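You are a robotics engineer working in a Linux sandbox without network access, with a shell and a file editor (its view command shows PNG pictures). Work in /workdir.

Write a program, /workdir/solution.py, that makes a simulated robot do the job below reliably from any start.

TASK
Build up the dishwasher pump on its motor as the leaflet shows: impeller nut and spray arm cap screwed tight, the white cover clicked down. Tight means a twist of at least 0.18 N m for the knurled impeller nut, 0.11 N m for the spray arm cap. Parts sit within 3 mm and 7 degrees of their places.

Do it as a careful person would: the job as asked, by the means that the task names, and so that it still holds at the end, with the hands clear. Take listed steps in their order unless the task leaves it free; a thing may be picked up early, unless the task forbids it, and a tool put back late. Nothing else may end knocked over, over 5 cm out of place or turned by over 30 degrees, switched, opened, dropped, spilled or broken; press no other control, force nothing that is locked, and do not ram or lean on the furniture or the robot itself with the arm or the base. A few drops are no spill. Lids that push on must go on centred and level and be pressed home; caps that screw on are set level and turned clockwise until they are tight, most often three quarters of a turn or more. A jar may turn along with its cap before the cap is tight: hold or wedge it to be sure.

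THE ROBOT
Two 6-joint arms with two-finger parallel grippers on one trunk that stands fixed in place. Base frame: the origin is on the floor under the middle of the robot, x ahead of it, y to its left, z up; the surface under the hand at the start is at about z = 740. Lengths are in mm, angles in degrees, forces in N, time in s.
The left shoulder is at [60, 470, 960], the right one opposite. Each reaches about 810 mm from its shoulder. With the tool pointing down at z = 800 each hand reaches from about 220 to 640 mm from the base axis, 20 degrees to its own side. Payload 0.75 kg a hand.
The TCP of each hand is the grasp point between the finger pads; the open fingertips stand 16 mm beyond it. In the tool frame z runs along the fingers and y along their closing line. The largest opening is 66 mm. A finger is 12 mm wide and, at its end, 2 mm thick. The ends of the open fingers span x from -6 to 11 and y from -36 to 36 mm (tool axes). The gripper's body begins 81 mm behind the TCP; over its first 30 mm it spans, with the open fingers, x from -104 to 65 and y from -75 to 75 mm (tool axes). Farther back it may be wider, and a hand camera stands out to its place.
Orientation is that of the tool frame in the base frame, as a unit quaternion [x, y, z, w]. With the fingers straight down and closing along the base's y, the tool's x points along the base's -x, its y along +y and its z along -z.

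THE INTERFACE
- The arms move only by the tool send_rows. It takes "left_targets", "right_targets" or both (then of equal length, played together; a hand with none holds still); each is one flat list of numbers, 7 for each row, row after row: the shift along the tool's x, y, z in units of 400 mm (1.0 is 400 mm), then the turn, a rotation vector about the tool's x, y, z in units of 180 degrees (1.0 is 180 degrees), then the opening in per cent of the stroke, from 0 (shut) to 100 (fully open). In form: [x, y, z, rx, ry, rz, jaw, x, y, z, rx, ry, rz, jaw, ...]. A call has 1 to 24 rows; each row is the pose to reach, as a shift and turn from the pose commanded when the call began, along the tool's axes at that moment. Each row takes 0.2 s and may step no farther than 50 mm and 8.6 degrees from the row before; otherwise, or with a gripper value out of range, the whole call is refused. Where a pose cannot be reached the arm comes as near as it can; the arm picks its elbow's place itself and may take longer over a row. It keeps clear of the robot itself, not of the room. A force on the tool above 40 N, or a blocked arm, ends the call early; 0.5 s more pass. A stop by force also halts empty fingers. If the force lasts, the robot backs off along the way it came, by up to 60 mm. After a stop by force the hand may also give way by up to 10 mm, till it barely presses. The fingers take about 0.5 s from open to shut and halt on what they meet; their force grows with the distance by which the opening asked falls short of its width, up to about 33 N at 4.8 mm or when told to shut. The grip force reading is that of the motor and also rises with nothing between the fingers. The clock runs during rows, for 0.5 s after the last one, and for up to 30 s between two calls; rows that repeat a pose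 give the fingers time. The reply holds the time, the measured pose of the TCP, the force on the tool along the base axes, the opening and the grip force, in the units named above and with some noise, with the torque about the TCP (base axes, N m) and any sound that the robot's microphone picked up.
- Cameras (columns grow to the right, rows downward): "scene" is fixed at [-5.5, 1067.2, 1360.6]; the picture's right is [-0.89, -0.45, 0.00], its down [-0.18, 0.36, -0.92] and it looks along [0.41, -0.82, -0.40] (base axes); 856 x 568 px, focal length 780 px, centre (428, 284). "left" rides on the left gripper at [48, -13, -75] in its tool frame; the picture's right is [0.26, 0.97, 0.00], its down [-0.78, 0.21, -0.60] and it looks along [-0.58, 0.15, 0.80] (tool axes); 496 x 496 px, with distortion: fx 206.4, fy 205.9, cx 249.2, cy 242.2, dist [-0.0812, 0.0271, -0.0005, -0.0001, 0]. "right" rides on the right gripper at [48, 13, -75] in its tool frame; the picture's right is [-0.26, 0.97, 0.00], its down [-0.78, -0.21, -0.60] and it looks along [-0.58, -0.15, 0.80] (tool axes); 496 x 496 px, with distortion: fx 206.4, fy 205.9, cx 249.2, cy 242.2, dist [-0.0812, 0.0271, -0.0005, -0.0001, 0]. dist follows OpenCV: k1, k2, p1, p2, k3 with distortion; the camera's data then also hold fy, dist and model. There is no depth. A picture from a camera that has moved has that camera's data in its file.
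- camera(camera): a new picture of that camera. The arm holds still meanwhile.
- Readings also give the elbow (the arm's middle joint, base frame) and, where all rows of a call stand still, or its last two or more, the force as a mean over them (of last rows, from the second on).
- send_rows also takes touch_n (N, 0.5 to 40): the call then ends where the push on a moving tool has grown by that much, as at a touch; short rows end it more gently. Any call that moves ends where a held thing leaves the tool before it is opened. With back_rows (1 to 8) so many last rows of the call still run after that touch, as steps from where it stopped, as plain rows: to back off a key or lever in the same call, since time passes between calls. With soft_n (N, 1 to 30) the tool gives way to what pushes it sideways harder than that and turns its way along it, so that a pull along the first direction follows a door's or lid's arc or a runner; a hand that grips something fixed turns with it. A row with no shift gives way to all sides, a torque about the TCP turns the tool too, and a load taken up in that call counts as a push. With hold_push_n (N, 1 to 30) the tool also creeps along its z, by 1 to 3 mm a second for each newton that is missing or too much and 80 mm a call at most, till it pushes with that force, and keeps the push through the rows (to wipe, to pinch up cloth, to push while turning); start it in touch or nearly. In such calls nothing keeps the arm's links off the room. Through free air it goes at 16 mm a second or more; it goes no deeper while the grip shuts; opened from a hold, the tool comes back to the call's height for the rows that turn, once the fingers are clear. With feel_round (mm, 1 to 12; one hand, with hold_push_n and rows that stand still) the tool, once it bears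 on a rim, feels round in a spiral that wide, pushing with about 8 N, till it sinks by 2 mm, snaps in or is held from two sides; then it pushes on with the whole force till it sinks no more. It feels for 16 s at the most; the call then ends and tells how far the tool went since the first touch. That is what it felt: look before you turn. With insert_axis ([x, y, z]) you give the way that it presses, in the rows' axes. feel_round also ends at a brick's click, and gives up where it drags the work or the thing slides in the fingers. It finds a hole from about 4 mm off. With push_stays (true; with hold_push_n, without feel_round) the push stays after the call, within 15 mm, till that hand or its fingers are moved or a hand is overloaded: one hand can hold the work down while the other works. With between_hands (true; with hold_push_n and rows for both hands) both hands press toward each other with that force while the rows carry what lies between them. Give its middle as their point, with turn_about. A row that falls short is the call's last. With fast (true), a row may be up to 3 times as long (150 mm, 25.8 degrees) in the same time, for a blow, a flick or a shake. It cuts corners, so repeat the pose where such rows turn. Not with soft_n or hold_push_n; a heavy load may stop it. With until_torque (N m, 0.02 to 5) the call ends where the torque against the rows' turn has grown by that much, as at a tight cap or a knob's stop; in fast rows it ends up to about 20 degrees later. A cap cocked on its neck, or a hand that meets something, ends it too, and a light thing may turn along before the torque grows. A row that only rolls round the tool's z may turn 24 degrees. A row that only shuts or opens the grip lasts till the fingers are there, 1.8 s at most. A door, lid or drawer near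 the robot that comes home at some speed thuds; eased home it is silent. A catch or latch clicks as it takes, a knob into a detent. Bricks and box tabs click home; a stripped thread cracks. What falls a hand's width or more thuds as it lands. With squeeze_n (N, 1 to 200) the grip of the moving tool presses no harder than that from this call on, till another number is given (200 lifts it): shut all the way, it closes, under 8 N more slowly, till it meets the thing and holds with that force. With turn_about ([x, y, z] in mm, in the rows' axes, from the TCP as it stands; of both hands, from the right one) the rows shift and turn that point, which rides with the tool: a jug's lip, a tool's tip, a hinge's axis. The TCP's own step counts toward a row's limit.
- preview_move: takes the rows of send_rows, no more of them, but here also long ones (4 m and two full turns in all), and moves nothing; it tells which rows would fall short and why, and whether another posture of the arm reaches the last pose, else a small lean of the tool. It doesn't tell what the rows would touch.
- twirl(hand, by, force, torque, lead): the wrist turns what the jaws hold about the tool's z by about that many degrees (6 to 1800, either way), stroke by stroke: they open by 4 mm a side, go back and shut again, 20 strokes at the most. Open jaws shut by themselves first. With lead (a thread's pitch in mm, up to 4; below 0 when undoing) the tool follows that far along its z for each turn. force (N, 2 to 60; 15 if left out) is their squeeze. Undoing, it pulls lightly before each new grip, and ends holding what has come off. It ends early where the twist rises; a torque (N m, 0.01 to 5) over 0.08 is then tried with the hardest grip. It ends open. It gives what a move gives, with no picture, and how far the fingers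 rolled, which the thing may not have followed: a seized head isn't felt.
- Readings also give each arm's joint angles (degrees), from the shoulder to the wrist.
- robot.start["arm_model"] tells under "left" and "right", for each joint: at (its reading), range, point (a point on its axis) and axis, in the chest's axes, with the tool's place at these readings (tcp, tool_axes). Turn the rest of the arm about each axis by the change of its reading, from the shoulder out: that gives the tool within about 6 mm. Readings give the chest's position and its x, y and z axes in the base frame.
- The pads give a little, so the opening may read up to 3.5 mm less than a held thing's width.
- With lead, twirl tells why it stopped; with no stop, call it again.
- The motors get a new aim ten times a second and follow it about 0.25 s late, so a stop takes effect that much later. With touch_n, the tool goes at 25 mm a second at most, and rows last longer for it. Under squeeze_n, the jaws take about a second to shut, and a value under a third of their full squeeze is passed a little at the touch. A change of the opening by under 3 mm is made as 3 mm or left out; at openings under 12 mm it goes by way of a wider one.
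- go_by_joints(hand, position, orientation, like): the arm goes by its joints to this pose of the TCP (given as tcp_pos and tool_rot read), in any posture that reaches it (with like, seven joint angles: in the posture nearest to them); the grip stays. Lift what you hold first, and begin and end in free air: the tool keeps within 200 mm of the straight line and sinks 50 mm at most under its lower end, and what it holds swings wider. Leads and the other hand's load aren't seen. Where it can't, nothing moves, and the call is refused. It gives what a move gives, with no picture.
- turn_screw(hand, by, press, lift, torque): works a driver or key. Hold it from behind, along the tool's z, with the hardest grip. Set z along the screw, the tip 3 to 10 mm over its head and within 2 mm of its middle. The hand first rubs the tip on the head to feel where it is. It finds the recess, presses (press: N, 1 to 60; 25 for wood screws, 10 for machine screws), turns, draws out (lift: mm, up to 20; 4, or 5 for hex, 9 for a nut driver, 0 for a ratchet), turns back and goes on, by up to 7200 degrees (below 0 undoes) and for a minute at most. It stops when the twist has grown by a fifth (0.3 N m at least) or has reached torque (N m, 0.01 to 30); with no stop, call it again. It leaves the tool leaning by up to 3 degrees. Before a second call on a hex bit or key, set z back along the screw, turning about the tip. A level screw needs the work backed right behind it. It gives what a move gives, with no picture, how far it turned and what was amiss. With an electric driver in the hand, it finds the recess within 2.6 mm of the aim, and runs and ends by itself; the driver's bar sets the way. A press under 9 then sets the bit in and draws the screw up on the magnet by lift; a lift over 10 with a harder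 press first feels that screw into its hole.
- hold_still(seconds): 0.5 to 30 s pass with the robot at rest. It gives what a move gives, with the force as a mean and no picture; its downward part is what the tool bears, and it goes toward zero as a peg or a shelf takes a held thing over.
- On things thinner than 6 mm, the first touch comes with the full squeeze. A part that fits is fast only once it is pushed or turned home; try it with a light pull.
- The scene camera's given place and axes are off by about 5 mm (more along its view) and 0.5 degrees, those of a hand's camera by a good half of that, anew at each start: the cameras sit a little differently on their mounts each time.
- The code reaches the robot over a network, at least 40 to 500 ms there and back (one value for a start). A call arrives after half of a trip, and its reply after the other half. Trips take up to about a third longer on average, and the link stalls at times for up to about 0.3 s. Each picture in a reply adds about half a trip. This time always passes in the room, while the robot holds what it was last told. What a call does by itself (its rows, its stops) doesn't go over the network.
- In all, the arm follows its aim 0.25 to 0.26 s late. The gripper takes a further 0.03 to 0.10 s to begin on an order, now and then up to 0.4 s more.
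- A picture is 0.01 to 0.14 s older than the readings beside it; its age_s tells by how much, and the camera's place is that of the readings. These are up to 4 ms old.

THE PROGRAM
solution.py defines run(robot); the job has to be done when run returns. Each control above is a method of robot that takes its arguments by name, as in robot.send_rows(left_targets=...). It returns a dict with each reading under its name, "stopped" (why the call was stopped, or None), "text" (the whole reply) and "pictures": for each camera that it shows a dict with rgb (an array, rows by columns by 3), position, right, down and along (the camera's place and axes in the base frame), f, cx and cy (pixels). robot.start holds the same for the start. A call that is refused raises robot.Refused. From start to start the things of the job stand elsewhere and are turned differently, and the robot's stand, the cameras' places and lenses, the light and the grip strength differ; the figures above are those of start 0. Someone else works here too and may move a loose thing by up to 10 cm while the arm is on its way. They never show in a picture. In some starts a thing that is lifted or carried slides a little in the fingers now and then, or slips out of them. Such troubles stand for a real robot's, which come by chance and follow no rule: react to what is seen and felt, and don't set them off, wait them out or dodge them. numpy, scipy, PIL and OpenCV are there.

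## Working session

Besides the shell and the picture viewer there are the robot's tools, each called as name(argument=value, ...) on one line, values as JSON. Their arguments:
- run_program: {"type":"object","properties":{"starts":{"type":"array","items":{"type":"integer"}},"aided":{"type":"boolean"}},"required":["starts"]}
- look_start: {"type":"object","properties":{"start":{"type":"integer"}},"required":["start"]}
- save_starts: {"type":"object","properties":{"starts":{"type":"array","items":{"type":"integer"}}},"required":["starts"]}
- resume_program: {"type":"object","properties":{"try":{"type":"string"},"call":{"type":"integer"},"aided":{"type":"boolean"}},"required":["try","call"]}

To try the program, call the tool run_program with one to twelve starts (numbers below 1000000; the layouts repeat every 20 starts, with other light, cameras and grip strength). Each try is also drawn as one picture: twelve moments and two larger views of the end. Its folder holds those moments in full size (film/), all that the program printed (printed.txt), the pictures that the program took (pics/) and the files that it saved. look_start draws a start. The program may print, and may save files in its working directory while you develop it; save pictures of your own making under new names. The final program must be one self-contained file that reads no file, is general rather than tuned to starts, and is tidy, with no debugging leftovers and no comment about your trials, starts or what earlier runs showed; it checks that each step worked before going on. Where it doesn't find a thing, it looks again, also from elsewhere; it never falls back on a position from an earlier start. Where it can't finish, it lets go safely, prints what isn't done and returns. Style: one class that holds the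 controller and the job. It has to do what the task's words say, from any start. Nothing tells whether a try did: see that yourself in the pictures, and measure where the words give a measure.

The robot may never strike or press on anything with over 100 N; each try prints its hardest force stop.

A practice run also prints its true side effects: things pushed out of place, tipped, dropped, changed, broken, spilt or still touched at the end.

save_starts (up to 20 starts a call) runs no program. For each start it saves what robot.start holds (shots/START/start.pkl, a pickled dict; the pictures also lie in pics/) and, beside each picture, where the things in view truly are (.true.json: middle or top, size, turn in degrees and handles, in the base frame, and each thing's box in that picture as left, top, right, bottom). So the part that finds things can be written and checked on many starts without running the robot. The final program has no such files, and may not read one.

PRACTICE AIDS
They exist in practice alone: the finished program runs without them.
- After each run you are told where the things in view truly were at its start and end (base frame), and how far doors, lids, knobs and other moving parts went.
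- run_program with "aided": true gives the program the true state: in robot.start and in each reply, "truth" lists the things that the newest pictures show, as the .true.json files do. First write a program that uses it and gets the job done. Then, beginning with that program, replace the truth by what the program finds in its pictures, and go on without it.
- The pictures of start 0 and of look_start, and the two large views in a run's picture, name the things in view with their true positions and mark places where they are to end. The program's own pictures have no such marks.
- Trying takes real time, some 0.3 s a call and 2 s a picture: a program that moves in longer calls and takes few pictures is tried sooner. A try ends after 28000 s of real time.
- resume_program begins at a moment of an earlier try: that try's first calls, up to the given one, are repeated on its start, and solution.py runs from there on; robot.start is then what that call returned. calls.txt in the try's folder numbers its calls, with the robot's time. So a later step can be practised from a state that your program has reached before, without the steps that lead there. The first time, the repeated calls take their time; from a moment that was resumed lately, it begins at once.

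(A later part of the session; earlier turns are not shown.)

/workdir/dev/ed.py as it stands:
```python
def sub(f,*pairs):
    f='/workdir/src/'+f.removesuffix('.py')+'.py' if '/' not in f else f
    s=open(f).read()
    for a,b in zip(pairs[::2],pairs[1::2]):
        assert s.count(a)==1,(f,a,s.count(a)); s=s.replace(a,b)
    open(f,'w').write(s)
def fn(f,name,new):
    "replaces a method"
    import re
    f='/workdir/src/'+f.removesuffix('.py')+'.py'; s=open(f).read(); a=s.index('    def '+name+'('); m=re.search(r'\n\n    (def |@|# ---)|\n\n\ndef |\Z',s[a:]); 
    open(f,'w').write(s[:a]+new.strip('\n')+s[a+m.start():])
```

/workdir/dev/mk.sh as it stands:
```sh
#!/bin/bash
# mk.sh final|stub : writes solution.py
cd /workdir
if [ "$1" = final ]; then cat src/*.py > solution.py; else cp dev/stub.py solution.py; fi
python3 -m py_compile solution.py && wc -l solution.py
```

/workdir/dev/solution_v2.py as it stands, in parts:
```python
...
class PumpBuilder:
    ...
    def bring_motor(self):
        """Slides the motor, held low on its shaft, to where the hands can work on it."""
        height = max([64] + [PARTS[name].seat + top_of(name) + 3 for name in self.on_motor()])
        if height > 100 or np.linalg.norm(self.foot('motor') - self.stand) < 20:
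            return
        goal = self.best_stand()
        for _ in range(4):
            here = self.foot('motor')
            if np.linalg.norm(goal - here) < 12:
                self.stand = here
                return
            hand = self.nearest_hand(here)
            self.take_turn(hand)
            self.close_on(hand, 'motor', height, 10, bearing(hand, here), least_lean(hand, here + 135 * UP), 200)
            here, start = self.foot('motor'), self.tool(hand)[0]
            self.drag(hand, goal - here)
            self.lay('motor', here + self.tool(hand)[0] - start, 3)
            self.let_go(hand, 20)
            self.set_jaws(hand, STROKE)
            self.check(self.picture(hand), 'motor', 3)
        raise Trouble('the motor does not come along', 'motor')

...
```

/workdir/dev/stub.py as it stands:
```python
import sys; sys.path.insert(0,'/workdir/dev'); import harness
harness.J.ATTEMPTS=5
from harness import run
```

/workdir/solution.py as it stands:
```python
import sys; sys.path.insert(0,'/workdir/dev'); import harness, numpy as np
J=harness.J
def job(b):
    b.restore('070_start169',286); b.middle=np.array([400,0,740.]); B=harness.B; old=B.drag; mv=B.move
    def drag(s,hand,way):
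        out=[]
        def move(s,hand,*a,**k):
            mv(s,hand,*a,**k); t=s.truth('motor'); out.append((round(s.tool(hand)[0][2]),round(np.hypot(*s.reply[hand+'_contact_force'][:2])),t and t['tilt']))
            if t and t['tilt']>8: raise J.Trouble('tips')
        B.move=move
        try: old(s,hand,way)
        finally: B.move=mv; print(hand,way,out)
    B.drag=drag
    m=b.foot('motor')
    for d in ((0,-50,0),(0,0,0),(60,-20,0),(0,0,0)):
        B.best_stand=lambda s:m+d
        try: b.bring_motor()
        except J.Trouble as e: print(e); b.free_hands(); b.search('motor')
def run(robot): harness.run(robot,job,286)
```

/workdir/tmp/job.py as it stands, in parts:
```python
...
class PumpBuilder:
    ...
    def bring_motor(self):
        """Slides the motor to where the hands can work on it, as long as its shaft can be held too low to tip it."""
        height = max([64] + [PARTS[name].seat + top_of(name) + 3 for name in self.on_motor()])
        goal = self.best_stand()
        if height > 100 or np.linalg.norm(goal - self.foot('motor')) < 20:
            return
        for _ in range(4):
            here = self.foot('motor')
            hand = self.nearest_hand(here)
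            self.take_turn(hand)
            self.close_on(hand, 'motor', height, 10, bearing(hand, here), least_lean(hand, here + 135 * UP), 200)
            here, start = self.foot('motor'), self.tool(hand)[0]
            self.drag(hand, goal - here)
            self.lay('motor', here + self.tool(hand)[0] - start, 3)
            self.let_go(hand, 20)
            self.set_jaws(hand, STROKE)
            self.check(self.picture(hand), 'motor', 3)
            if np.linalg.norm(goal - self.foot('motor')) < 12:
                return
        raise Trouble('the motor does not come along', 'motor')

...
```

resume_program(try="070_start169", call=286, aided=true)

```text
start 169: the program ran to its end; ended at 368 s after 132 calls; force stops 0; side effects: none; picture: runs/074_start169/film.png
truly, at the start (base frame, mm): dishwasher pump motor middle [505.0, -94.0, 801.0], turned 87.0 degrees; shaft seal middle [365.0, 66.0, 748.0], turned -90.0 degrees; green drain impeller middle [391.0, 154.0, 758.0], turned -71.0 degrees; pump plate middle [381.0, 269.0, 750.0], turned 31.0 degrees; brass washer middle [435.0, 65.0, 748.0], turned -90.0 degrees; blue wash impeller middle [520.0, 95.0, 754.0], turned -90.0 degrees; mesh filter middle [552.0, 258.0, 766.0], turned 40.0 degrees; red bearing ring middle [435.0, -293.0, 748.0], turned -88.0 degrees; red bearing ring middle [407.0, -404.0, 748.0], turned 163.0 degrees; spray arm middle [471.0, -477.0, 753.0], turned 2.0 degrees; knurled impeller nut middle [600.0, 94.0, 750.0], turned -90.0 degrees; pump cover middle [546.0, -330.0, 795.0], turned -88.0 degrees; spray arm cap middle [357.0, -335.0, 757.0], turned -88.0 degrees; wide pump tray middle [481.0, 180.0, 746.0], turned -90.0 degrees; spray arm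 tray middle [468.0, -392.0, 746.0], turned -88.0 degrees
truly, at the end (base frame, mm): dishwasher pump motor middle [346.0, -56.0, 801.0], turned 38.0 degrees; shaft seal middle [346.0, -56.0, 790.0], turned -77.0 degrees; green drain impeller middle [346.0, -56.0, 809.0], turned -91.0 degrees; pump plate middle [346.0, -56.0, 816.0], turned -1.0 degrees; brass washer middle [346.0, -56.0, 828.0], turned -107.0 degrees; blue wash impeller middle [520.0, 95.0, 754.0], turned -90.0 degrees; mesh filter middle [552.0, 258.0, 766.0], turned 40.0 degrees; red bearing ring middle [435.0, -293.0, 748.0], turned -88.0 degrees; red bearing ring middle [407.0, -404.0, 748.0], turned 163.0 degrees; knurled impeller nut middle [600.0, 94.0, 750.0], turned -90.0 degrees; pump cover middle [546.0, -330.0, 795.0], turned -88.0 degrees; spray arm cap middle [357.0, -335.0, 757.0], turned -88.0 degrees; wide pump tray middle [481.0, 180.0, 746.0], turned -90.0 degrees; spray arm tray middle [468.0, -392.0, 746.0], turned -88.0 degrees; nylon bearing ring middle [605.0, 555.0, 744.0], turned -90.0 degrees; pump leaflet middle [770.0, -102.0, 873.0], turned -90.0 degrees
right [  0.9 -49.9  -0. ] [(853, 15, 1), (852, 14, 0), (852, 14, 0), (853, 15, 1), (853, 12, 1), (852, 12, 0), (852, 13, 0)]
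right [-3.6 47.6  0. ] [(851, 18, 0), (851, 19, 0), (853, 21, 2), (850, 14, 0), (852, 21, 1), (851, 16, 0), (852, 20, 2), (851, 15, 0)]
right [ 61.5 -23.    0. ] [(851, 9, 0), (851, 16, 0), (852, 19, 1), (852, 19, 2), (853, 22, 2), (852, 9, 1), (852, 18, 1), (851, 13, 1), (852, 18, 1), (852, 10, 1), (852, 16, 1), (852, 18, 1)]
right [-55.   18.8   0. ] [(852, 12, 0), (852, 14, 0), (853, 13, 1), (853, 13, 1), (853, 15, 1), (853, 17, 2), (853, 10, 1), (853, 13, 1), (853, 11, 1), (853, 15, 1), (853, 16, 1), (854, 15, 2)]
calls 419 clock 367.6 cpu 3
```

```bash
cd /workdir/dev; PYTHONPATH=. python3 - <<'EOF'
from ed import *
sub('e_job','height > 100 or','height > 90 or')
sub('e_job','''"""Slides the motor to where the hands can work on it, as long as its shaft can be held too low to tip it."""''','''"""Slides the motor to where the hands can work on it, while its shaft can be held low enough not to tip it."""''')
EOF
cd ..; awk 'length>120' src/*.py; dev/mk.sh final; cp -r src tmp/src_075; cp solution.py dev/solution_v3.py; diff dev/solution_v2.py solution.py; python3 -m pyflakes solution.py 2>/dev/null
```

```text
1542 solution.py
124,127c124,128
< # How a threaded part is run down and how it is tightened: the squeezes that take hold of it, and the
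< # twist (N m) that ends a stroke.  The cap is taken softly, as a side force pulls the cover off its catch.
< THREADS = {'nut': (((200,), .21), ((200,), .21)),
<            'cap': (((3,), .07), ((6, 200), .16))}
---
> # How a threaded part is run down and how it is tightened: the squeezes that take hold of it, the twist
> # (N m) that ends a stroke, and how far from the tool's axis toward the middle of the pads it is taken.
> # The cap is taken softly, as a side force pulls the cover off its catch.
> THREADS = {'nut': (((200,), .21, 0), ((200,), .21, 2)),
>            'cap': (((3,), .07, 0), ((6, 200), .16, 0))}
272c273
<         self.stand = np.zeros(3)    # where the motor was brought to
---
>         self.middle = np.array([400, 0, TABLE])     # where a search begins if nothing better is known
283c284
<                                      trim=np.zeros((2, 6)), joints=self.joints(hand, place, axes))
---
>                                      trim=np.zeros((2, 6)), off_axis=.5, joints=self.joints(hand, place, axes))
628c629
<         start, prior = self.state.copy(), np.linalg.inv(self.cov)
---
>         start, cov, prior = self.state, self.cov, np.linalg.inv(self.cov)
647,649c648,654
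<         for name, outline in used.items():
<             fits[name] = self.fit_of(view, name, outline)
<         return fits
---
>         joint = {name: self.fit_of(view, name, outline) for name, outline in used.items()}
>         if len(used) > 1 and any(joint[name] < fits[name] - .2 for name in used):
>             # The matches disagree, so each thing is sought where the clearer ones put it.
>             self.state, self.cov = start, cov
>             for name in sorted(used, key=lambda name: -(fits[name] - SEEN) * np.sqrt(len(used[name].points))):
>                 joint.update(self.measure(view, [name], search, least, trust))
>         return {**fits, **joint}
754c759,760
<         share = outline.share * (1 if mark == name else 2)      # the stack hides half of its landmark
---
>         half_hidden = name == 'motor' and 'plate' in self.on_motor()
>         share = outline.share * (2 if half_hidden else 1)
1013c1019
<         near = self.foot(name) if name in self.support else self.spots.get(name, np.array([450, 0, TABLE]))
---
>         near = self.foot(name) if name in self.support else self.spots.get(name, self.middle)
1070c1076
<         """A heading near the one wished at which the hand has room around a part that stands here."""
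---
>         """A heading near the one wished, within reach, at which the hand has room around a part that stands here."""
1072c1078,1079
<             return min(self.clearance(name, foot, heading, lean), 10) - abs(heading - wished) / 30
---
>             too_far = stretch(PARTS[name].hand, *self.grip_pose(foot, PARTS[name].grip, heading, lean)) - REACH - 9
>             return min(self.clearance(name, foot, heading, lean), 10) - abs(heading - wished) / 30 - max(too_far, 0)
1192c1199
<         """Where between the trays both hands get at the motor best, one of them upright."""
---
>         """Where between the trays both hands get at the motor best, one of them upright, and no part lies by it."""
1198c1205,1206
<         lane = np.arange(max(right) + 140, min(left) - 122, 6)
---
>         depths, lane = np.arange(front, max(here[0], front + 120), 10), np.arange(max(right) + 140, min(left) - 122, 6)
>         loose = [self.foot(name) for name in PARTS if self.support.get(name) == 'table']
1203c1211,1212
<             return max(near, 560) + max(far, 590) / 3 + (way > 0) * (8 + .05 * way)
---
>             crowding = sum(max(105 - np.linalg.norm(place - foot), 0) for foot in loose)
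>             return max(near, 560) + max(far, 590) / 3 + (way > 0) * (8 + .05 * way) + 4 * crowding
1205c1214
<         return min([here] + [np.array([x, y, TABLE]) for x in np.arange(front, here[0], 10) for y in lane], key=cost)
---
>         return min([here] + [np.array([x, y, TABLE]) for x in depths for y in lane], key=cost)
1220c1229
<         """Slides the motor, held low on its shaft, to where the hands can work on it."""
---
>         """Slides the motor to where the hands can work on it, while its shaft can be held low enough not to tip it."""
1222,1223d1230
<         if height > 100 or np.linalg.norm(self.foot('motor') - self.stand) < 20:
<             return
1224a1232,1233
>         if height > 90 or np.linalg.norm(goal - self.foot('motor')) < 20:
>             return
1227,1229d1235
<             if np.linalg.norm(goal - here) < 12:
<                 self.stand = here
<                 return
1238a1245,1246
>             if np.linalg.norm(goal - self.foot('motor')) < 12:
>                 return
1255a1264,1265
>             if self.foot(name)[2] < TABLE + height + .5:
>                 continue
1262c1272
<         return height + miss
---
>         return self.foot(name)[2] - TABLE
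1375c1385,1392
<     def stroke(self, hand, name, firm, pose):
---
>     def learn_axis(self, hand, name, place, axes):
>         """Corrects the aim by how far a part has swung the tool around in a stroke from this pose."""
>         arm, (end, turned) = self.arms[hand], self.tool(hand)
>         swing = turned[:, 0] - axes[:, 0]
>         felt, seen = (end - place) @ swing / (swing @ swing), (place - self.foot(name))[:2] @ axes[:2, 0]
>         arm.off_axis += .4 * (np.clip(felt - seen, -2, 3) - arm.off_axis)
> 
>     def stroke(self, hand, name, firm, place, axes):
1380,1381c1397,1398
<         squeezes, twist = THREADS[name][firm]
<         self.grip_on_axis(hand, name, *pose, squeezes)
---
>         squeezes, twist, aside = THREADS[name][firm]
>         self.grip_on_axis(hand, name, place - (self.arms[hand].off_axis + aside) * axes[:, 0], axes, squeezes)
1383a1401
>         place, axes = self.tool(hand)
1391a1410,1411
>         if outcome == 'free' and not firm and not stopped:
>             self.learn_axis(hand, name, place, axes)
1400,1402c1420,1422
<         def pose(above, roll, back=0):
<             axes = pointing(heading + roll, 0)
<             return np.r_[self.foot(name)[:2], TABLE + part.seat + part.grip + 19.5 + above] - back * axes[:, 0], axes
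---
>         def pose(above, roll):
>             height = TABLE + part.seat + part.grip + 19.5 + above
>             return np.r_[self.foot(name)[:2], height], pointing(heading + roll, 0)
1409c1429
<         firm, stops = False, 0
---
>         firm, stops, idle = False, 0, 0
1414,1415c1434
<             # A long stroke needs the part on the tool's axis, a firm one in the middle of the pads.
<             outcome = self.stroke(hand, name, firm, pose(0, 140, back=2.5 * firm))
---
>             outcome = self.stroke(hand, name, firm, *pose(0, 140))
1416a1436,1438
>             idle = idle + 1 if outcome == 'free' and self.foot(name)[2] < TABLE + part.seat + 2 else 0
>             if idle > 3 and part.onto == 'cover':
>                 self.clicked = False    # the cap is down and turns on, so the cover turns along
1419c1441
<             firm = outcome != 'free'
---
>             firm = outcome != 'free' or idle == 3
1476a1499,1500
>         if 'motor' in self.support:
>             self.middle = self.foot('motor')
```

run_program(starts=[170,171,172,173,174,175,176,177,178,179,180,181])

```text
start 170: the program ran to its end; ended at 621 s after 610 calls; force stops 0; side effects: none; picture: runs/075_start170/film.png
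truly, at the start (base frame, mm): dishwasher pump motor middle [508.0, -41.0, 801.0], turned -15.0 degrees; shaft seal middle [377.0, 110.0, 748.0], turned -90.0 degrees; green drain impeller middle [420.0, 186.0, 758.0], turned -81.0 degrees; pump plate middle [401.0, 300.0, 750.0], turned -90.0 degrees; brass washer middle [447.0, 110.0, 748.0], turned -90.0 degrees; blue wash impeller middle [532.0, 141.0, 754.0], turned -90.0 degrees; mesh filter middle [558.0, 279.0, 766.0], turned 86.0 degrees; red bearing ring middle [457.0, -220.0, 748.0], turned -91.0 degrees; red bearing ring middle [456.0, -295.0, 748.0], turned -91.0 degrees; spray arm middle [484.0, -405.0, 753.0], turned -1.0 degrees; knurled impeller nut middle [612.0, 141.0, 750.0], turned -90.0 degrees; pump cover middle [566.0, -262.0, 795.0], turned -91.0 degrees; spray arm cap middle [377.0, -258.0, 757.0], turned -91.0 degrees; wide pump tray middle [491.0, 225.0, 746.0], turned -90.0 degrees; spray arm tray middle [485.0, -320.0, 746.0], turned -91.0 degrees
truly, at the end (base frame, mm): dishwasher pump motor middle [353.0, -24.0, 801.0], turned -24.0 degrees; pump plate middle [353.0, -24.0, 816.0], turned -123.0 degrees; blue wash impeller middle [354.0, -24.0, 842.0], turned -109.0 degrees; mesh filter middle [556.0, 282.0, 766.0], turned 85.0 degrees; red bearing ring middle [457.0, -220.0, 748.0], turned -91.0 degrees; red bearing ring middle [456.0, -295.0, 748.0], turned -91.0 degrees; spray arm middle [484.0, -405.0, 753.0], turned -1.0 degrees; knurled impeller nut middle [618.0, 207.0, 757.0], turned -28.0 degrees; pump cover middle [566.0, -262.0, 795.0], turned -91.0 degrees; spray arm cap middle [377.0, -258.0, 757.0], turned -91.0 degrees; spray arm tray middle [485.0, -320.0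, 746.0], turned -91.0 degrees; wide pump tray middle [492.0, 225.0, 746.0], turned -90.0 degrees; nylon bearing ring middle [605.0, 605.0, 744.0], turned -90.0 degrees; ginger tin middle [435.0, -785.0, 778.0], turned -95.0 degrees
nut: stopped (left hand): the held thing left the tool; the commanded pose is now the measured one
nut: the nut is nowhere to be seen
nut: the nut is nowhere to be seen
nut: the nut is nowhere to be seen
nut: the nut is nowhere to be seen
nut: the nut is nowhere to be seen
nut: the nut is nowhere to be seen
Giving up: the nut could not be fitted
Not done: nut, filter, cover, lower ring, spray arm, upper ring, cap

start 171: the program ran to its end; ended at 941 s after 924 calls; force stops 0; side effects: none; picture: runs/075_start171/film.png
truly, at the start (base frame, mm): dishwasher pump motor middle [530.0, -111.0, 801.0], turned -76.0 degrees; shaft seal middle [362.0, 51.0, 748.0], turned -90.0 degrees; green drain impeller middle [425.0, 131.0, 758.0], turned 130.0 degrees; pump plate middle [364.0, 248.0, 750.0], turned 57.0 degrees; brass washer middle [432.0, 51.0, 748.0], turned -90.0 degrees; blue wash impeller middle [517.0, 81.0, 754.0], turned -90.0 degrees; mesh filter middle [546.0, 232.0, 766.0], turned -90.0 degrees; red bearing ring middle [450.0, -295.0, 748.0], turned -90.0 degrees; red bearing ring middle [386.0, -406.0, 748.0], turned 164.0 degrees; spray arm middle [478.0, -481.0, 753.0], turned 0.0 degrees; knurled impeller nut middle [597.0, 82.0, 750.0], turned -90.0 degrees; pump cover middle [559.0, -336.0, 795.0], turned -90.0 degrees; spray arm cap middle [369.0, -335.0, 757.0], turned -90.0 degrees; wide pump tray middle [477.0, 166.0, 746.0], turned -90.0 degrees; spray arm tray middle [479.0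, -396.0, 746.0], turned -90.0 degrees
truly, at the end (base frame, mm): dishwasher pump motor middle [347.0, -73.0, 801.0], turned -140.0 degrees; pump plate middle [347.0, -74.0, 816.0], turned 30.0 degrees; blue wash impeller middle [347.0, -73.0, 842.0], turned -113.0 degrees; mesh filter middle [346.0, -74.0, 809.0], turned -125.0 degrees; red bearing ring middle [347.0, -73.0, 876.0], turned -60.0 degrees; red bearing ring middle [347.0, -73.0, 902.0], turned -140.0 degrees; spray arm middle [347.0, -73.0, 889.0], turned 15.0 degrees; knurled impeller nut middle [347.0, -73.0, 858.0], turned -140.0 degrees; pump cover middle [347.0, -73.0, 865.0], turned -45.0 degrees; spray arm cap middle [347.0, -73.0, 920.0], turned -71.0 degrees; spray arm tray middle [479.0, -396.0, 746.0], turned -90.0 degrees; wide pump tray middle [477.0, 166.0, 746.0], turned -90.0 degrees; nylon bearing ring middle [605.0, 555.0, 744.0], turned -90.0 degrees
cover: the cover is not where it was
The pump is built up.

start 172: the program ran to its end; ended at 1111 s after 956 calls; force stops 0; side effects: none; picture: runs/075_start172/film.png
truly, at the start (base frame, mm): dishwasher pump motor middle [424.0, -51.0, 801.0], turned 142.0 degrees; shaft seal middle [369.0, 115.0, 748.0], turned -89.0 degrees; green drain impeller middle [364.0, 213.0, 758.0], turned -83.0 degrees; pump plate middle [391.0, 305.0, 750.0], turned -89.0 degrees; brass washer middle [439.0, 116.0, 748.0], turned -89.0 degrees; blue wash impeller middle [523.0, 147.0, 754.0], turned -89.0 degrees; mesh filter middle [574.0, 292.0, 766.0], turned 150.0 degrees; red bearing ring middle [461.0, -235.0, 748.0], turned -90.0 degrees; red bearing ring middle [351.0, -333.0, 748.0], turned 12.0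 degrees; spray arm middle [499.0, -450.0, 753.0], turned -169.0 degrees; knurled impeller nut middle [603.0, 148.0, 750.0], turned -89.0 degrees; pump cover middle [571.0, -274.0, 795.0], turned -90.0 degrees; spray arm cap middle [381.0, -275.0, 757.0], turned -90.0 degrees; wide pump tray middle [482.0, 232.0, 746.0], turned -89.0 degrees
truly, at the end (base frame, mm): dishwasher pump motor middle [339.0, -12.0, 801.0], turned 128.0 degrees; pump plate middle [339.0, -12.0, 816.0], turned -123.0 degrees; blue wash impeller middle [339.0, -12.0, 842.0], turned -116.0 degrees; mesh filter middle [339.0, -13.0, 809.0], turned 114.0 degrees; red bearing ring middle [339.0, -12.0, 876.0], turned -68.0 degrees; red bearing ring middle [339.0, -12.0, 902.0], turned 57.0 degrees; spray arm middle [339.0, -12.0, 889.0], turned -165.0 degrees; knurled impeller nut middle [339.0, -12.0, 858.0], turned -120.0 degrees; pump cover middle [339.0, -12.0, 865.0], turned -52.0 degrees; spray arm cap middle [339.0, -12.0, 920.0], turned -72.0 degrees; spray arm tray middle [491.0, -335.0, 746.0], turned -90.0 degrees; wide pump tray middle [482.0, 232.0, 746.0], turned -89.0 degrees; nylon bearing ring middle [605.0, 605.0, 744.0], turned -90.0 degrees; ginger tin middle [435.0, -785.0, 778.0], turned -95.0 degrees
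The pump is built up.

start 173: the program ran to its end; ended at 920 s after 950 calls; force stops 0; side effects: none; picture: runs/075_start173/film.png
truly, at the start (base frame, mm): dishwasher pump motor middle [527.0, -56.0, 801.0], turned -124.0 degrees; shaft seal middle [419.0, 127.0, 748.0], turned -91.0 degrees; green drain impeller middle [431.0, 206.0, 758.0], turned -91.0 degrees; pump plate middle [438.0, 341.0, 750.0], turned -102.0 degrees; brass washer middle [489.0, 125.0, 748.0], turned -91.0 degrees; blue wash impeller middle [575.0, 153.0, 754.0], turned -91.0 degrees; mesh filter middle [608.0, 302.0, 766.0], turned -91.0 degrees; red bearing ring middle [495.0, -227.0, 748.0], turned -90.0 degrees; red bearing ring middle [448.0, -342.0, 748.0], turned -168.0 degrees; spray arm middle [525.0, -412.0, 753.0], turned 0.0 degrees; knurled impeller nut middle [655.0, 151.0, 750.0], turned -91.0 degrees; pump cover middle [605.0, -267.0, 795.0], turned -90.0 degrees; spray arm cap middle [415.0, -267.0, 757.0], turned -90.0 degrees; wide pump tray middle [537.0, 239.0, 746.0], turned -91.0 degrees; spray arm tray middle [525.0, -327.0, 746.0], turned -90.0 degrees
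truly, at the end (base frame, mm): dishwasher pump motor middle [396.0, -50.0, 801.0], turned -155.0 degrees; pump plate middle [397.0, -50.0, 816.0], turned -140.0 degrees; blue wash impeller middle [396.0, -50.0, 842.0], turned -118.0 degrees; mesh filter middle [397.0, -51.0, 809.0], turned -129.0 degrees; red bearing ring middle [396.0, -50.0, 876.0], turned -68.0 degrees; red bearing ring middle [396.0, -50.0, 902.0], turned 168.0 degrees; spray arm middle [396.0, -50.0, 889.0], turned 15.0 degrees; knurled impeller nut middle [396.0, -50.0, 858.0], turned -133.0 degrees; pump cover middle [396.0, -50.0, 865.0], turned -59.0 degrees; spray arm cap middle [396.0, -50.0, 920.0], turned -79.0 degrees; spray arm tray middle [525.0, -327.0, 746.0], turned -90.0 degrees; wide pump tray middle [537.0, 239.0, 746.0], turned -91.0 degrees
nut: the nut is not where it was
The pump is built up.

start 174: the program ran to its end; ended at 1239 s after 1007 calls; force stops 0; side effects: none; picture: runs/075_start174/film.png
truly, at the start (base frame, mm): dishwasher pump motor middle [544.0, 40.0, 801.0], turned 69.0 degrees; shaft seal middle [371.0, 220.0, 748.0], turned -89.0 degrees; green drain impeller middle [380.0, 300.0, 758.0], turned -89.0 degrees; pump plate middle [394.0, 410.0, 750.0], turned -89.0 degrees; brass washer middle [441.0, 221.0, 748.0], turned -89.0 degrees; blue wash impeller middle [526.0, 252.0, 754.0], turned -89.0 degrees; mesh filter middle [550.0, 371.0, 766.0], turned 93.0 degrees; red bearing ring middle [420.0, -149.0, 748.0], turned -88.0 degrees; red bearing ring middle [426.0, -262.0, 748.0], turned 119.0 degrees; spray arm middle [442.0, -361.0, 753.0], turned 169.0 degrees; knurled impeller nut middle [606.0, 253.0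, 750.0], turned -89.0 degrees; pump cover middle [531.0, -185.0, 795.0], turned -88.0 degrees; spray arm cap middle [341.0, -191.0, 757.0], turned -88.0 degrees; spray arm tray middle [453.0, -248.0, 746.0], turned -88.0 degrees; wide pump tray middle [485.0, 336.0, 746.0], turned -89.0 degrees
truly, at the end (base frame, mm): dishwasher pump motor middle [349.0, 18.0, 801.0], turned 113.0 degrees; mesh filter middle [350.0, 18.0, 809.0], turned 47.0 degrees; red bearing ring middle [349.0, 18.0, 902.0], turned -72.0 degrees; red bearing ring middle [349.0, 18.0, 876.0], turned 149.0 degrees; spray arm middle [349.0, 18.0, 889.0], turned -165.0 degrees; pump cover middle [349.0, 18.0, 865.0], turned -60.0 degrees; spray arm cap middle [349.0, 18.0, 920.0], turned -74.0 degrees; wide pump tray middle [485.0, 336.0, 746.0], turned -89.0 degrees; spray arm tray middle [452.0, -248.0, 746.0], turned -88.0 degrees; ginger tin middle [435.0, -685.0, 778.0], turned -95.0 degrees; nutmeg tin middle [515.0, -685.0, 778.0], turned -84.0 degrees
The pump is built up.

start 175: the program ran to its end; ended at 1169 s after 1086 calls; force stops 0; side effects: none; picture: runs/075_start175/film.png
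truly, at the start (base frame, mm): dishwasher pump motor middle [496.0, 43.0, 801.0], turned -87.0 degrees; shaft seal middle [298.0, 192.0, 748.0], turned -91.0 degrees; green drain impeller middle [310.0, 288.0, 758.0], turned 21.0 degrees; pump plate middle [334.0, 408.0, 750.0], turned -118.0 degrees; brass washer middle [368.0, 192.0, 748.0], turned -91.0 degrees; blue wash impeller middle [453.0, 221.0, 754.0], turned -91.0 degrees; mesh filter middle [484.0, 371.0, 766.0], turned -91.0 degrees; red bearing ring middle [366.0, -128.0, 748.0], turned -88.0 degrees; red bearing ring middle [327.0, -237.0, 748.0], turned -120.0 degrees; spray arm middle [404.0, -311.0, 753.0], turned 2.0 degrees; knurled impeller nut middle [533.0, 220.0, 750.0], turned -91.0 degrees; pump cover middle [478.0, -163.0, 795.0], turned -88.0 degrees; spray arm cap middle [288.0, -171.0, 757.0], turned -88.0 degrees; spray arm tray middle [400.0, -226.0, 746.0], turned -88.0 degrees; wide pump tray middle [414.0, 306.0, 746.0], turned -91.0 degrees; pump leaflet middle [705.0, 93.0, 873.0], turned -90.0 degrees
truly, at the end (base frame, mm): dishwasher pump motor middle [344.0, 19.0, 801.0], turned -68.0 degrees; mesh filter middle [344.0, 19.0, 809.0], turned -138.0 degrees; red bearing ring middle [344.0, 19.0, 902.0], turned -64.0 degrees; spray arm middle [344.0, 19.0, 889.0], turned 14.0 degrees; pump cover middle [344.0, 19.0, 865.0], turned -154.0 degrees; spray arm cap middle [344.0, 19.0, 920.0], turned -94.0 degrees; wide pump tray middle [414.0, 306.0, 746.0], turned -91.0 degrees; spray arm tray middle [400.0, -226.0, 746.0], turned -88.0 degrees; ginger tin middle [385.0, -685.0, 778.0], turned -95.0 degrees; nutmeg tin middle [465.0, -685.0, 778.0], turned -84.0 degrees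; moving label middle [605.0, -665.0, 815.0], turned -90.0 degrees; swivel spout middle [650.0, 605.0, 792.0], turned -90.0 degrees
seal: the motor is not where it was
cover: the cover is nowhere to be seen
cover: the cover is nowhere to be seen
cover: the cover is nowhere to be seen
cover: the cover is nowhere to be seen
spray arm: the spray arm is not on its seat
The pump is built up.

start 176: the program ran to its end; ended at 1464 s after 1118 calls; force stops 0; side effects: none; picture: runs/075_start176/film.png
truly, at the start (base frame, mm): dishwasher pump motor middle [459.0, 42.0, 801.0], turned 72.0 degrees; shaft seal middle [360.0, 207.0, 748.0], turned -90.0 degrees; green drain impeller middle [416.0, 283.0, 758.0], turned 28.0 degrees; pump plate middle [368.0, 400.0, 750.0], turned 180.0 degrees; brass washer middle [430.0, 207.0, 748.0], turned -90.0 degrees; blue wash impeller middle [515.0, 237.0, 754.0], turned -90.0 degrees; mesh filter middle [545.0, 387.0, 766.0], turned -90.0 degrees; red bearing ring middle [442.0, -130.0, 748.0], turned -91.0 degrees; red bearing ring middle [414.0, -249.0, 748.0], turned -75.0 degrees; spray arm middle [469.0, -315.0, 753.0], turned -1.0 degrees; knurled impeller nut middle [595.0, 237.0, 750.0], turned -90.0 degrees; pump cover middle [551.0, -171.0, 795.0], turned -91.0 degrees; spray arm cap middle [361.0, -168.0, 757.0], turned -91.0 degrees; spray arm tray middle [470.0, -230.0, 746.0], turned -91.0 degrees; wide pump tray middle [475.0, 322.0, 746.0], turned -90.0 degrees
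truly, at the end (base frame, mm): dishwasher pump motor middle [346.0, 19.0, 801.0], turned 104.0 degrees; mesh filter middle [345.0, 20.0, 809.0], turned -141.0 degrees; red bearing ring middle [346.0, 19.0, 902.0], turned -89.0 degrees; red bearing ring middle [346.0, 19.0, 876.0], turned -59.0 degrees; spray arm middle [346.0, 19.0, 889.0], turned 1.0 degrees; pump cover middle [346.0, 19.0, 865.0], turned -76.0 degrees; spray arm cap middle [346.0, 19.0, 920.0], turned -106.0 degrees; wide pump tray middle [475.0, 322.0, 746.0], turned -90.0 degrees; spray arm tray middle [470.0, -230.0, 746.0], turned -91.0 degrees; ginger tin middle [435.0, -685.0, 778.0], turned -95.0 degrees; nutmeg tin middle [515.0, -685.0, 778.0], turned -84.0 degrees
cap: the cover came loose
cap: the cover came loose
The pump is built up.

start 177: the program ran to its end; ended at 866 s after 903 calls; force stops 0; side effects: none; picture: runs/075_start177/film.png
truly, at the start (base frame, mm): dishwasher pump motor middle [473.0, 7.0, 801.0], turned -93.0 degrees; shaft seal middle [317.0, 149.0, 748.0], turned -89.0 degrees; green drain impeller middle [355.0, 219.0, 758.0], turned -44.0 degrees; pump plate middle [367.0, 376.0, 750.0], turned 88.0 degrees; brass washer middle [387.0, 150.0, 748.0], turned -89.0 degrees; blue wash impeller middle [471.0, 182.0, 754.0], turned -89.0 degrees; mesh filter middle [498.0, 333.0, 766.0], turned -89.0 degrees; red bearing ring middle [374.0, -181.0, 748.0], turned -86.0 degrees; red bearing ring middle [399.0, -247.0, 748.0], turned 34.0 degrees; spray arm middle [429.0, -387.0, 753.0], turned 169.0 degrees; knurled impeller nut middle [551.0, 184.0, 750.0], turned -89.0 degrees; pump cover middle [486.0, -214.0, 795.0], turned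 -86.0 degrees; spray arm cap middle [297.0, -227.0, 757.0], turned -86.0 degrees; spray arm tray middle [410.0, -279.0, 746.0], turned -86.0 degrees; wide pump tray middle [429.0, 266.0, 746.0], turned -89.0 degrees; pump leaflet middle [713.0, -19.0, 873.0], turned -89.0 degrees
truly, at the end (base frame, mm): dishwasher pump motor middle [344.0, -14.0, 801.0], turned -55.0 degrees; pump plate middle [344.0, -14.0, 816.0], turned 46.0 degrees; blue wash impeller middle [344.0, -14.0, 842.0], turned -114.0 degrees; mesh filter middle [344.0, -14.0, 809.0], turned -128.0 degrees; red bearing ring middle [344.0, -14.0, 876.0], turned -71.0 degrees; red bearing ring middle [344.0, -14.0, 902.0], turned 55.0 degrees; spray arm middle [344.0, -14.0, 889.0], turned -165.0 degrees; knurled impeller nut middle [344.0, -14.0, 858.0], turned -153.0 degrees; pump cover middle [344.0, -14.0, 865.0], turned -59.0 degrees; spray arm cap middle [344.0, -14.0, 920.0], turned -75.0 degrees; spray arm tray middle [411.0, -279.0, 746.0], turned -86.0 degrees; wide pump tray middle [429.0, 266.0, 746.0], turned -89.0 degrees; ginger tin middle [385.0, -735.0, 778.0], turned -95.0 degrees; nutmeg tin middle [465.0, -735.0, 778.0], turned -84.0 degrees; swivel spout middle [650.0, 555.0, 792.0], turned -90.0 degrees; nylon bearing ring middle [555.0, 655.0, 744.0], turned -90.0 degrees
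The pump is built up.

start 178: the program ran to its end; ended at 1246 s after 940 calls; force stops 0; side effects: none; picture: runs/075_start178/film.png
truly, at the start (base frame, mm): dishwasher pump motor middle [433.0, -90.0, 801.0], turned 77.0 degrees; shaft seal middle [360.0, 57.0, 748.0], turned -90.0 degrees; green drain impeller middle [397.0, 126.0, 758.0], turned -40.0 degrees; pump plate middle [382.0, 268.0, 750.0], turned 141.0 degrees; brass washer middle [430.0, 57.0, 748.0], turned -90.0 degrees; blue wash impeller middle [515.0, 87.0, 754.0], turned -90.0 degrees; mesh filter middle [570.0, 260.0, 766.0], turned -73.0 degrees; red bearing ring middle [429.0, -273.0, 748.0], turned -91.0 degrees; red bearing ring middle [419.0, -560.0, 744.0], turned 52.0 degrees; spray arm middle [453.0, -410.0, 753.0], turned -176.0 degrees; knurled impeller nut middle [595.0, 87.0, 750.0], turned -90.0 degrees; pump cover middle [538.0, -314.0, 795.0], turned -91.0 degrees; spray arm cap middle [348.0, -311.0, 757.0], turned -91.0 degrees; wide pump tray middle [475.0, 172.0, 746.0], turned -90.0 degrees; spray arm tray middle [457.0, -373.0, 746.0], turned -91.0 degrees
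truly, at the end (base frame, mm): dishwasher pump motor middle [333.0, -62.0, 801.0], turned 54.0 degrees; pump plate middle [333.0, -62.0, 816.0], turned 110.0 degrees; blue wash impeller middle [333.0, -62.0, 842.0], turned -114.0 degrees; mesh filter middle [332.0, -62.0, 809.0], turned -115.0 degrees; red bearing ring middle [333.0, -63.0, 876.0], turned -62.0 degrees; red bearing ring middle [333.0, -62.0, 902.0], turned -178.0 degrees; spray arm middle [333.0, -62.0, 889.0], turned -165.0 degrees; knurled impeller nut middle [333.0, -62.0, 858.0], turned -131.0 degrees; pump cover middle [333.0, -62.0, 865.0], turned -53.0 degrees; spray arm cap middle [333.0, -62.0, 920.0], turned -78.0 degrees; spray arm tray middle [457.0, -373.0, 746.0], turned -91.0 degrees; wide pump tray middle [475.0, 172.0, 746.0], turned -90.0 degrees; nylon bearing ring middle [605.0, 555.0, 744.0], turned -90.0 degrees; nylon bearing ring middle [605.0, 630.0, 744.0], turned -90.0 degrees
The pump is built up.

start 179: the program ran to its end; ended at 1487 s after 1116 calls; force stops 0; side effects: none; picture: runs/075_start179/film.png
truly, at the start (base frame, mm): dishwasher pump motor middle [450.0, 45.0, 801.0], turned 89.0 degrees; shaft seal middle [360.0, 207.0, 748.0], turned -90.0 degrees; green drain impeller middle [345.0, 282.0, 758.0], turned -5.0 degrees; pump plate middle [364.0, 397.0, 750.0], turned 134.0 degrees; brass washer middle [430.0, 207.0, 748.0], turned -90.0 degrees; blue wash impeller middle [515.0, 237.0, 754.0], turned -90.0 degrees; mesh filter middle [529.0, 402.0, 766.0], turned 87.0 degrees; red bearing ring middle [440.0, -126.0, 748.0], turned -88.0 degrees; red bearing ring middle [348.0, -228.0, 748.0], turned -103.0 degrees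; spray arm middle [476.0, -309.0, 753.0], turned 2.0 degrees; knurled impeller nut middle [595.0, 237.0, 750.0], turned -90.0 degrees; pump cover middle [551.0, -162.0, 795.0], turned -88.0 degrees; spray arm cap middle [361.0, -168.0, 757.0], turned -88.0 degrees; spray arm tray middle [473.0, -224.0, 746.0], turned -88.0 degrees; wide pump tray middle [475.0, 322.0, 746.0], turned -90.0 degrees
truly, at the end (base frame, mm): dishwasher pump motor middle [347.0, 19.0, 801.0], turned 114.0 degrees; mesh filter middle [347.0, 20.0, 809.0], turned 8.0 degrees; red bearing ring middle [347.0, 19.0, 902.0], turned -71.0 degrees; red bearing ring middle [346.0, 19.0, 876.0], turned -84.0 degrees; spray arm middle [347.0, 19.0, 889.0], turned 15.0 degrees; pump cover middle [347.0, 19.0, 865.0], turned -62.0 degrees; spray arm cap middle [347.0, 19.0, 920.0], turned -74.0 degrees; wide pump tray middle [475.0, 322.0, 746.0], turned -90.0 degrees; spray arm tray middle [473.0, -224.0, 746.0], turned -88.0 degrees; ginger tin middle [435.0, -685.0, 778.0], turned -95.0 degrees; nutmeg tin middle [515.0, -685.0, 778.0], turned -84.0 degrees
filter: the motor is not where it was
filter: the filter is not where it was
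The pump is built up.

start 180: the program ran to its end; ended at 1184 s after 984 calls; force stops 0; side effects: none; picture: runs/075_start180/film.png
truly, at the start (base frame, mm): dishwasher pump motor middle [613.0, -53.0, 801.0], turned 12.0 degrees; shaft seal middle [410.0, 107.0, 748.0], turned -90.0 degrees; green drain impeller middle [420.0, 187.0, 758.0], turned -90.0 degrees; pump plate middle [435.0, 297.0, 750.0], turned -90.0 degrees; brass washer middle [480.0, 107.0, 748.0], turned -90.0 degrees; blue wash impeller middle [565.0, 137.0, 754.0], turned -90.0 degrees; mesh filter middle [609.0, 304.0, 766.0], turned -16.0 degrees; red bearing ring middle [498.0, -249.0, 748.0], turned -89.0 degrees; red bearing ring middle [464.0, -352.0, 748.0], turned 59.0 degrees; spray arm middle [532.0, -434.0, 753.0], turned 1.0 degrees; knurled impeller nut middle [645.0, 137.0, 750.0], turned -90.0 degrees; pump cover middle [609.0, -287.0, 795.0], turned -89.0 degrees; spray arm cap middle [419.0, -291.0, 757.0], turned -89.0 degrees; wide pump tray middle [525.0, 222.0, 746.0], turned -90.0 degrees; spray arm tray middle [530.0, -349.0, 746.0], turned -89.0 degrees
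truly, at the end (base frame, mm): dishwasher pump motor middle [394.0, -53.0, 801.0], turned 5.0 degrees; pump plate middle [394.0, -53.0, 816.0], turned -123.0 degrees; blue wash impeller middle [394.0, -53.0, 842.0], turned -116.0 degrees; mesh filter middle [395.0, -53.0, 809.0], turned -54.0 degrees; red bearing ring middle [394.0, -53.0, 902.0], turned -64.0 degrees; red bearing ring middle [394.0, -53.0, 876.0], turned 94.0 degrees; spray arm middle [394.0, -53.0, 889.0], turned 15.0 degrees; knurled impeller nut middle [394.0, -53.0, 858.0], turned -145.0 degrees; pump cover middle [394.0, -53.0, 865.0], turned -55.0 degrees; spray arm cap middle [394.0, -53.0, 920.0], turned -79.0 degrees; spray arm tray middle [530.0, -349.0, 746.0], turned -89.0 degrees; wide pump tray middle [525.0, 222.0, 746.0], turned -90.0 degrees
The pump is built up.

start 181: the program ran to its end; ended at 919 s after 906 calls; force stops 0; side effects: none; picture: runs/075_start181/film.png
truly, at the start (base frame, mm): dishwasher pump motor middle [593.0, 70.0, 801.0], turned -84.0 degrees; shaft seal middle [410.0, 207.0, 748.0], turned -90.0 degrees; green drain impeller middle [420.0, 287.0, 758.0], turned -90.0 degrees; pump plate middle [447.0, 389.0, 750.0], turned -70.0 degrees; brass washer middle [480.0, 207.0, 748.0], turned -90.0 degrees; blue wash impeller middle [565.0, 237.0, 754.0], turned -90.0 degrees; mesh filter middle [595.0, 387.0, 766.0], turned -90.0 degrees; red bearing ring middle [503.0, -133.0, 748.0], turned -97.0 degrees; red bearing ring middle [409.0, -240.0, 748.0], turned 59.0 degrees; spray arm middle [511.0, -321.0, 753.0], turned -7.0 degrees; knurled impeller nut middle [645.0, 237.0, 750.0], turned -90.0 degrees; pump cover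 middle [607.0, -186.0, 795.0], turned -97.0 degrees; spray arm cap middle [419.0, -164.0, 757.0], turned -97.0 degrees; spray arm tray middle [521.0, -236.0, 746.0], turned -97.0 degrees; wide pump tray middle [525.0, 322.0, 746.0], turned -90.0 degrees
truly, at the end (base frame, mm): dishwasher pump motor middle [388.0, 47.0, 801.0], turned -67.0 degrees; pump plate middle [387.0, 47.0, 816.0], turned -110.0 degrees; mesh filter middle [388.0, 48.0, 809.0], turned -135.0 degrees; red bearing ring middle [388.0, 47.0, 902.0], turned 69.0 degrees; spray arm middle [388.0, 47.0, 889.0], turned 15.0 degrees; pump cover middle [388.0, 47.0, 865.0], turned -67.0 degrees; spray arm cap middle [388.0, 47.0, 920.0], turned -79.0 degrees; wide pump tray middle [525.0, 322.0, 746.0], turned -90.0 degrees; spray arm tray middle [521.0, -236.0, 746.0], turned -97.0 degrees; ginger tin middle [485.0, -685.0, 778.0], turned -95.0 degrees; nutmeg tin middle [565.0, -685.0, 778.0], turned -84.0 degrees
The pump is built up.
```

```bash
cd /workdir; cd dev; cat seats.py; rm -f ../tmp/s.png; export OMP_NUM_THREADS=1; python3 seats.py 075_start17{1,2,3,4,5,6} ; ls ../runs/075_start170 ../runs/075_start170/pics | head -30; cat ../runs/075_start170/calls.txt | wc -l
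```

```text
"seats.py RUN... : the pictures taken right after each part was let go (unaided runs), one row a run"
import sys,glob,cv2,numpy as np
rows=[]; S=int([a[1:] for a in sys.argv if a[0]=='@'][0]) if any(a[0]=='@' for a in sys.argv) else 122
for run in [a for a in sys.argv[1:] if a[0]!='@']:
    d=f'/workdir/runs/{run}'; C=[l.split() for l in open(d+'/calls.txt') if l[0].isdigit()]
    ims=[]; F=sorted(glob.glob(d+'/pics/*.png'),key=lambda f:int(f.split('/')[-1].split('_')[0]))[3:]; K=[c[0] for c in C if c[3]=='camera']; assert len(F)==len(K),(len(F),len(K)); F=dict(zip(K,F))
    for p,c in zip(C,C[1:]):
        if c[3]=='camera' and p[3]=='send_rows':
            im=cv2.imread(F[c[0]])[50:260,143:353][::-1,::-1]
            im=cv2.resize(((im/255.)**.7*255).astype(np.uint8),(S,S),interpolation=cv2.INTER_AREA)
            cv2.putText(im,run[9:]+':'+c[0],(2,11),0,.38,(0,255,255),1,cv2.LINE_AA); ims.append(im)
    for i in range(0,len(ims),16): rows.append(np.hstack((ims[i:i+16]+[np.zeros((S,S,3),np.uint8)]*16)[:16]))
cv2.imwrite('/workdir/tmp/s.png',np.vstack(rows))
../runs/075_start170:
calls.txt
film
film.png
pics
printed.txt
solution.py

../runs/075_start170/pics:
000_left.json
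000_left.png
000_right.json
000_right.png
000_scene.json
000_scene.png
007_right.json
007_right.png
010_right.json
010_right.png
015_right.json
015_right.png
019_right.json
019_right.png
025_left.json
025_left.png
029_left.json
029_left.png
033_left.json
033_left.png
037_left.json
610
```

View /workdir/tmp/s.png

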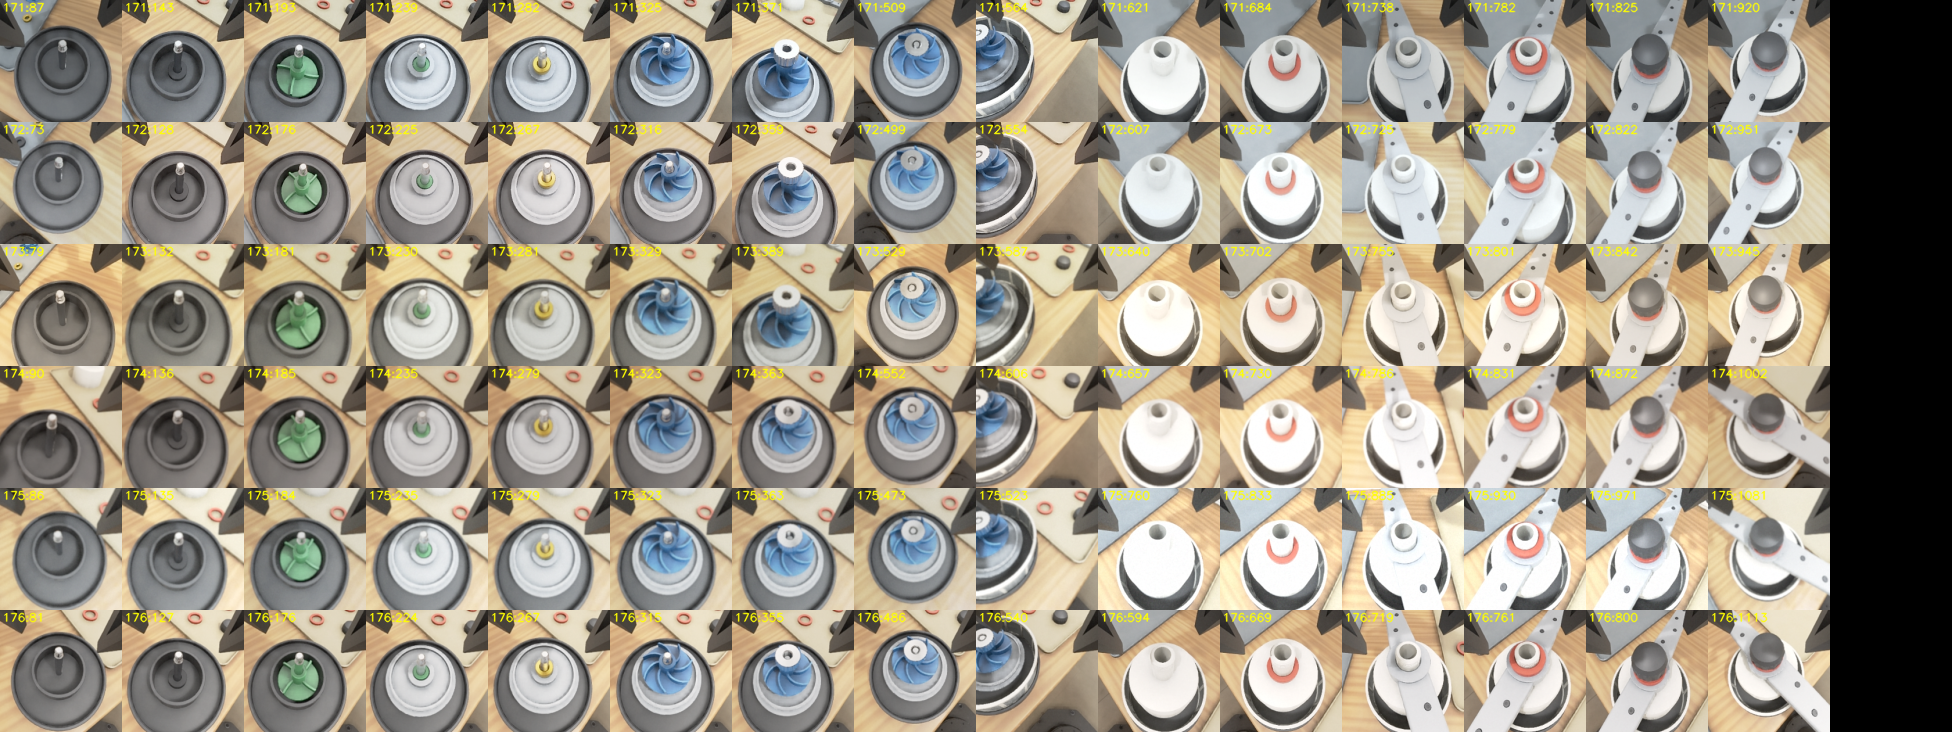

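```bash
cd /workdir/dev; rm -f ../tmp/s.png; export OMP_NUM_THREADS=1; python3 seats.py 075_start17{7,8,9} 075_start18{0,1} @110; for s in 170 175 179; do echo $s; grep camera ../runs/075_start$s/calls.txt | awk '{printf "%s ",$1}' | cut -c1-900; echo; done
```

```text
170
6 9 13 16 21 24 28 31 37 42 84 93 98 105 111 113 115 117 119 121 123 125 130 139 143 148 156 162 164 166 168 170 172 177 186 191 196 203 210 212 216 218 220 222 224 233 237 242 249 255 257 259 261 263 265 267 269 272 280 285 290 298 305 307 309 311 313 315 317 325 330 335 343 355 357 360 362 365 367 371 375 378 381 387 391 393 396 398 401 403 407 411 414 417 423 431 434 438 441 446 449 453 456 462 464 467 469 472 475 479 483 486 489 495 499 501 504 506 509 512 516 520 523 526 532 536 538 541 543 546 549 553 557 560 563 569 573 575 578 580 583 585 589 593 596 599 605 

175
5 8 12 15 20 23 27 30 36 41 46 48 53 86 90 95 104 110 112 114 116 118 120 122 126 135 140 145 153 160 162 164 166 168 170 175 184 190 195 202 210 212 216 218 220 222 224 226 235 239 244 252 258 260 262 264 266 268 271 279 283 288 297 303 305 307 309 311 313 315 323 328 333 340 347 349 351 353 355 363 365 371 381 390 399 408 418 427 436 447 459 473 478 483 491 499 501 507 509 511 513 515 523 532 534 536 538 541 545 548 550 554 557 560 566 568 570 572 575 578 582 585 587 591 594 597 603 605 607 609 611 614 618 621 623 627 630 633 639 642 645 649 652 657 660 664 667 673 675 677 680 683 687 690 692 696 699 702 708 710 712 716 721 731 738 740 744 746 748 750 752 760 769 792 797 804 812 814 816 818 820 822 825 833 838 844 847 856 864 866 868 870 872 874 877 885 888 893 898 905 912 914 916 918 920 922 930 935 940 948 955 957 959 961 963 971 980 986 1012 1023 1033 1049 1062 1081 

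179
6 9 13 16 21 24 28 31 37 42 76 80 85 94 100 102 104 106 108 110 112 117 126 131 136 144 151 153 155 157 159 161 166 175 181 186 193 201 204 208 210 212 214 216 218 227 231 236 245 251 253 255 257 259 261 264 272 277 282 289 296 298 300 302 304 306 308 316 321 326 335 342 344 346 348 350 358 360 366 391 401 422 446 463 482 510 536 557 572 578 583 591 599 601 607 636 641 644 648 652 657 667 675 677 683 685 687 689 698 707 712 723 730 732 736 738 740 742 744 752 761 784 789 796 804 806 808 810 812 814 817 825 830 836 839 847 855 857 859 861 863 865 867 875 880 885 893 900 902 904 906 908 910 918 923 928 937 944 946 948 950 958 967 973 991 1000 1030 1059 1086 1111 
```

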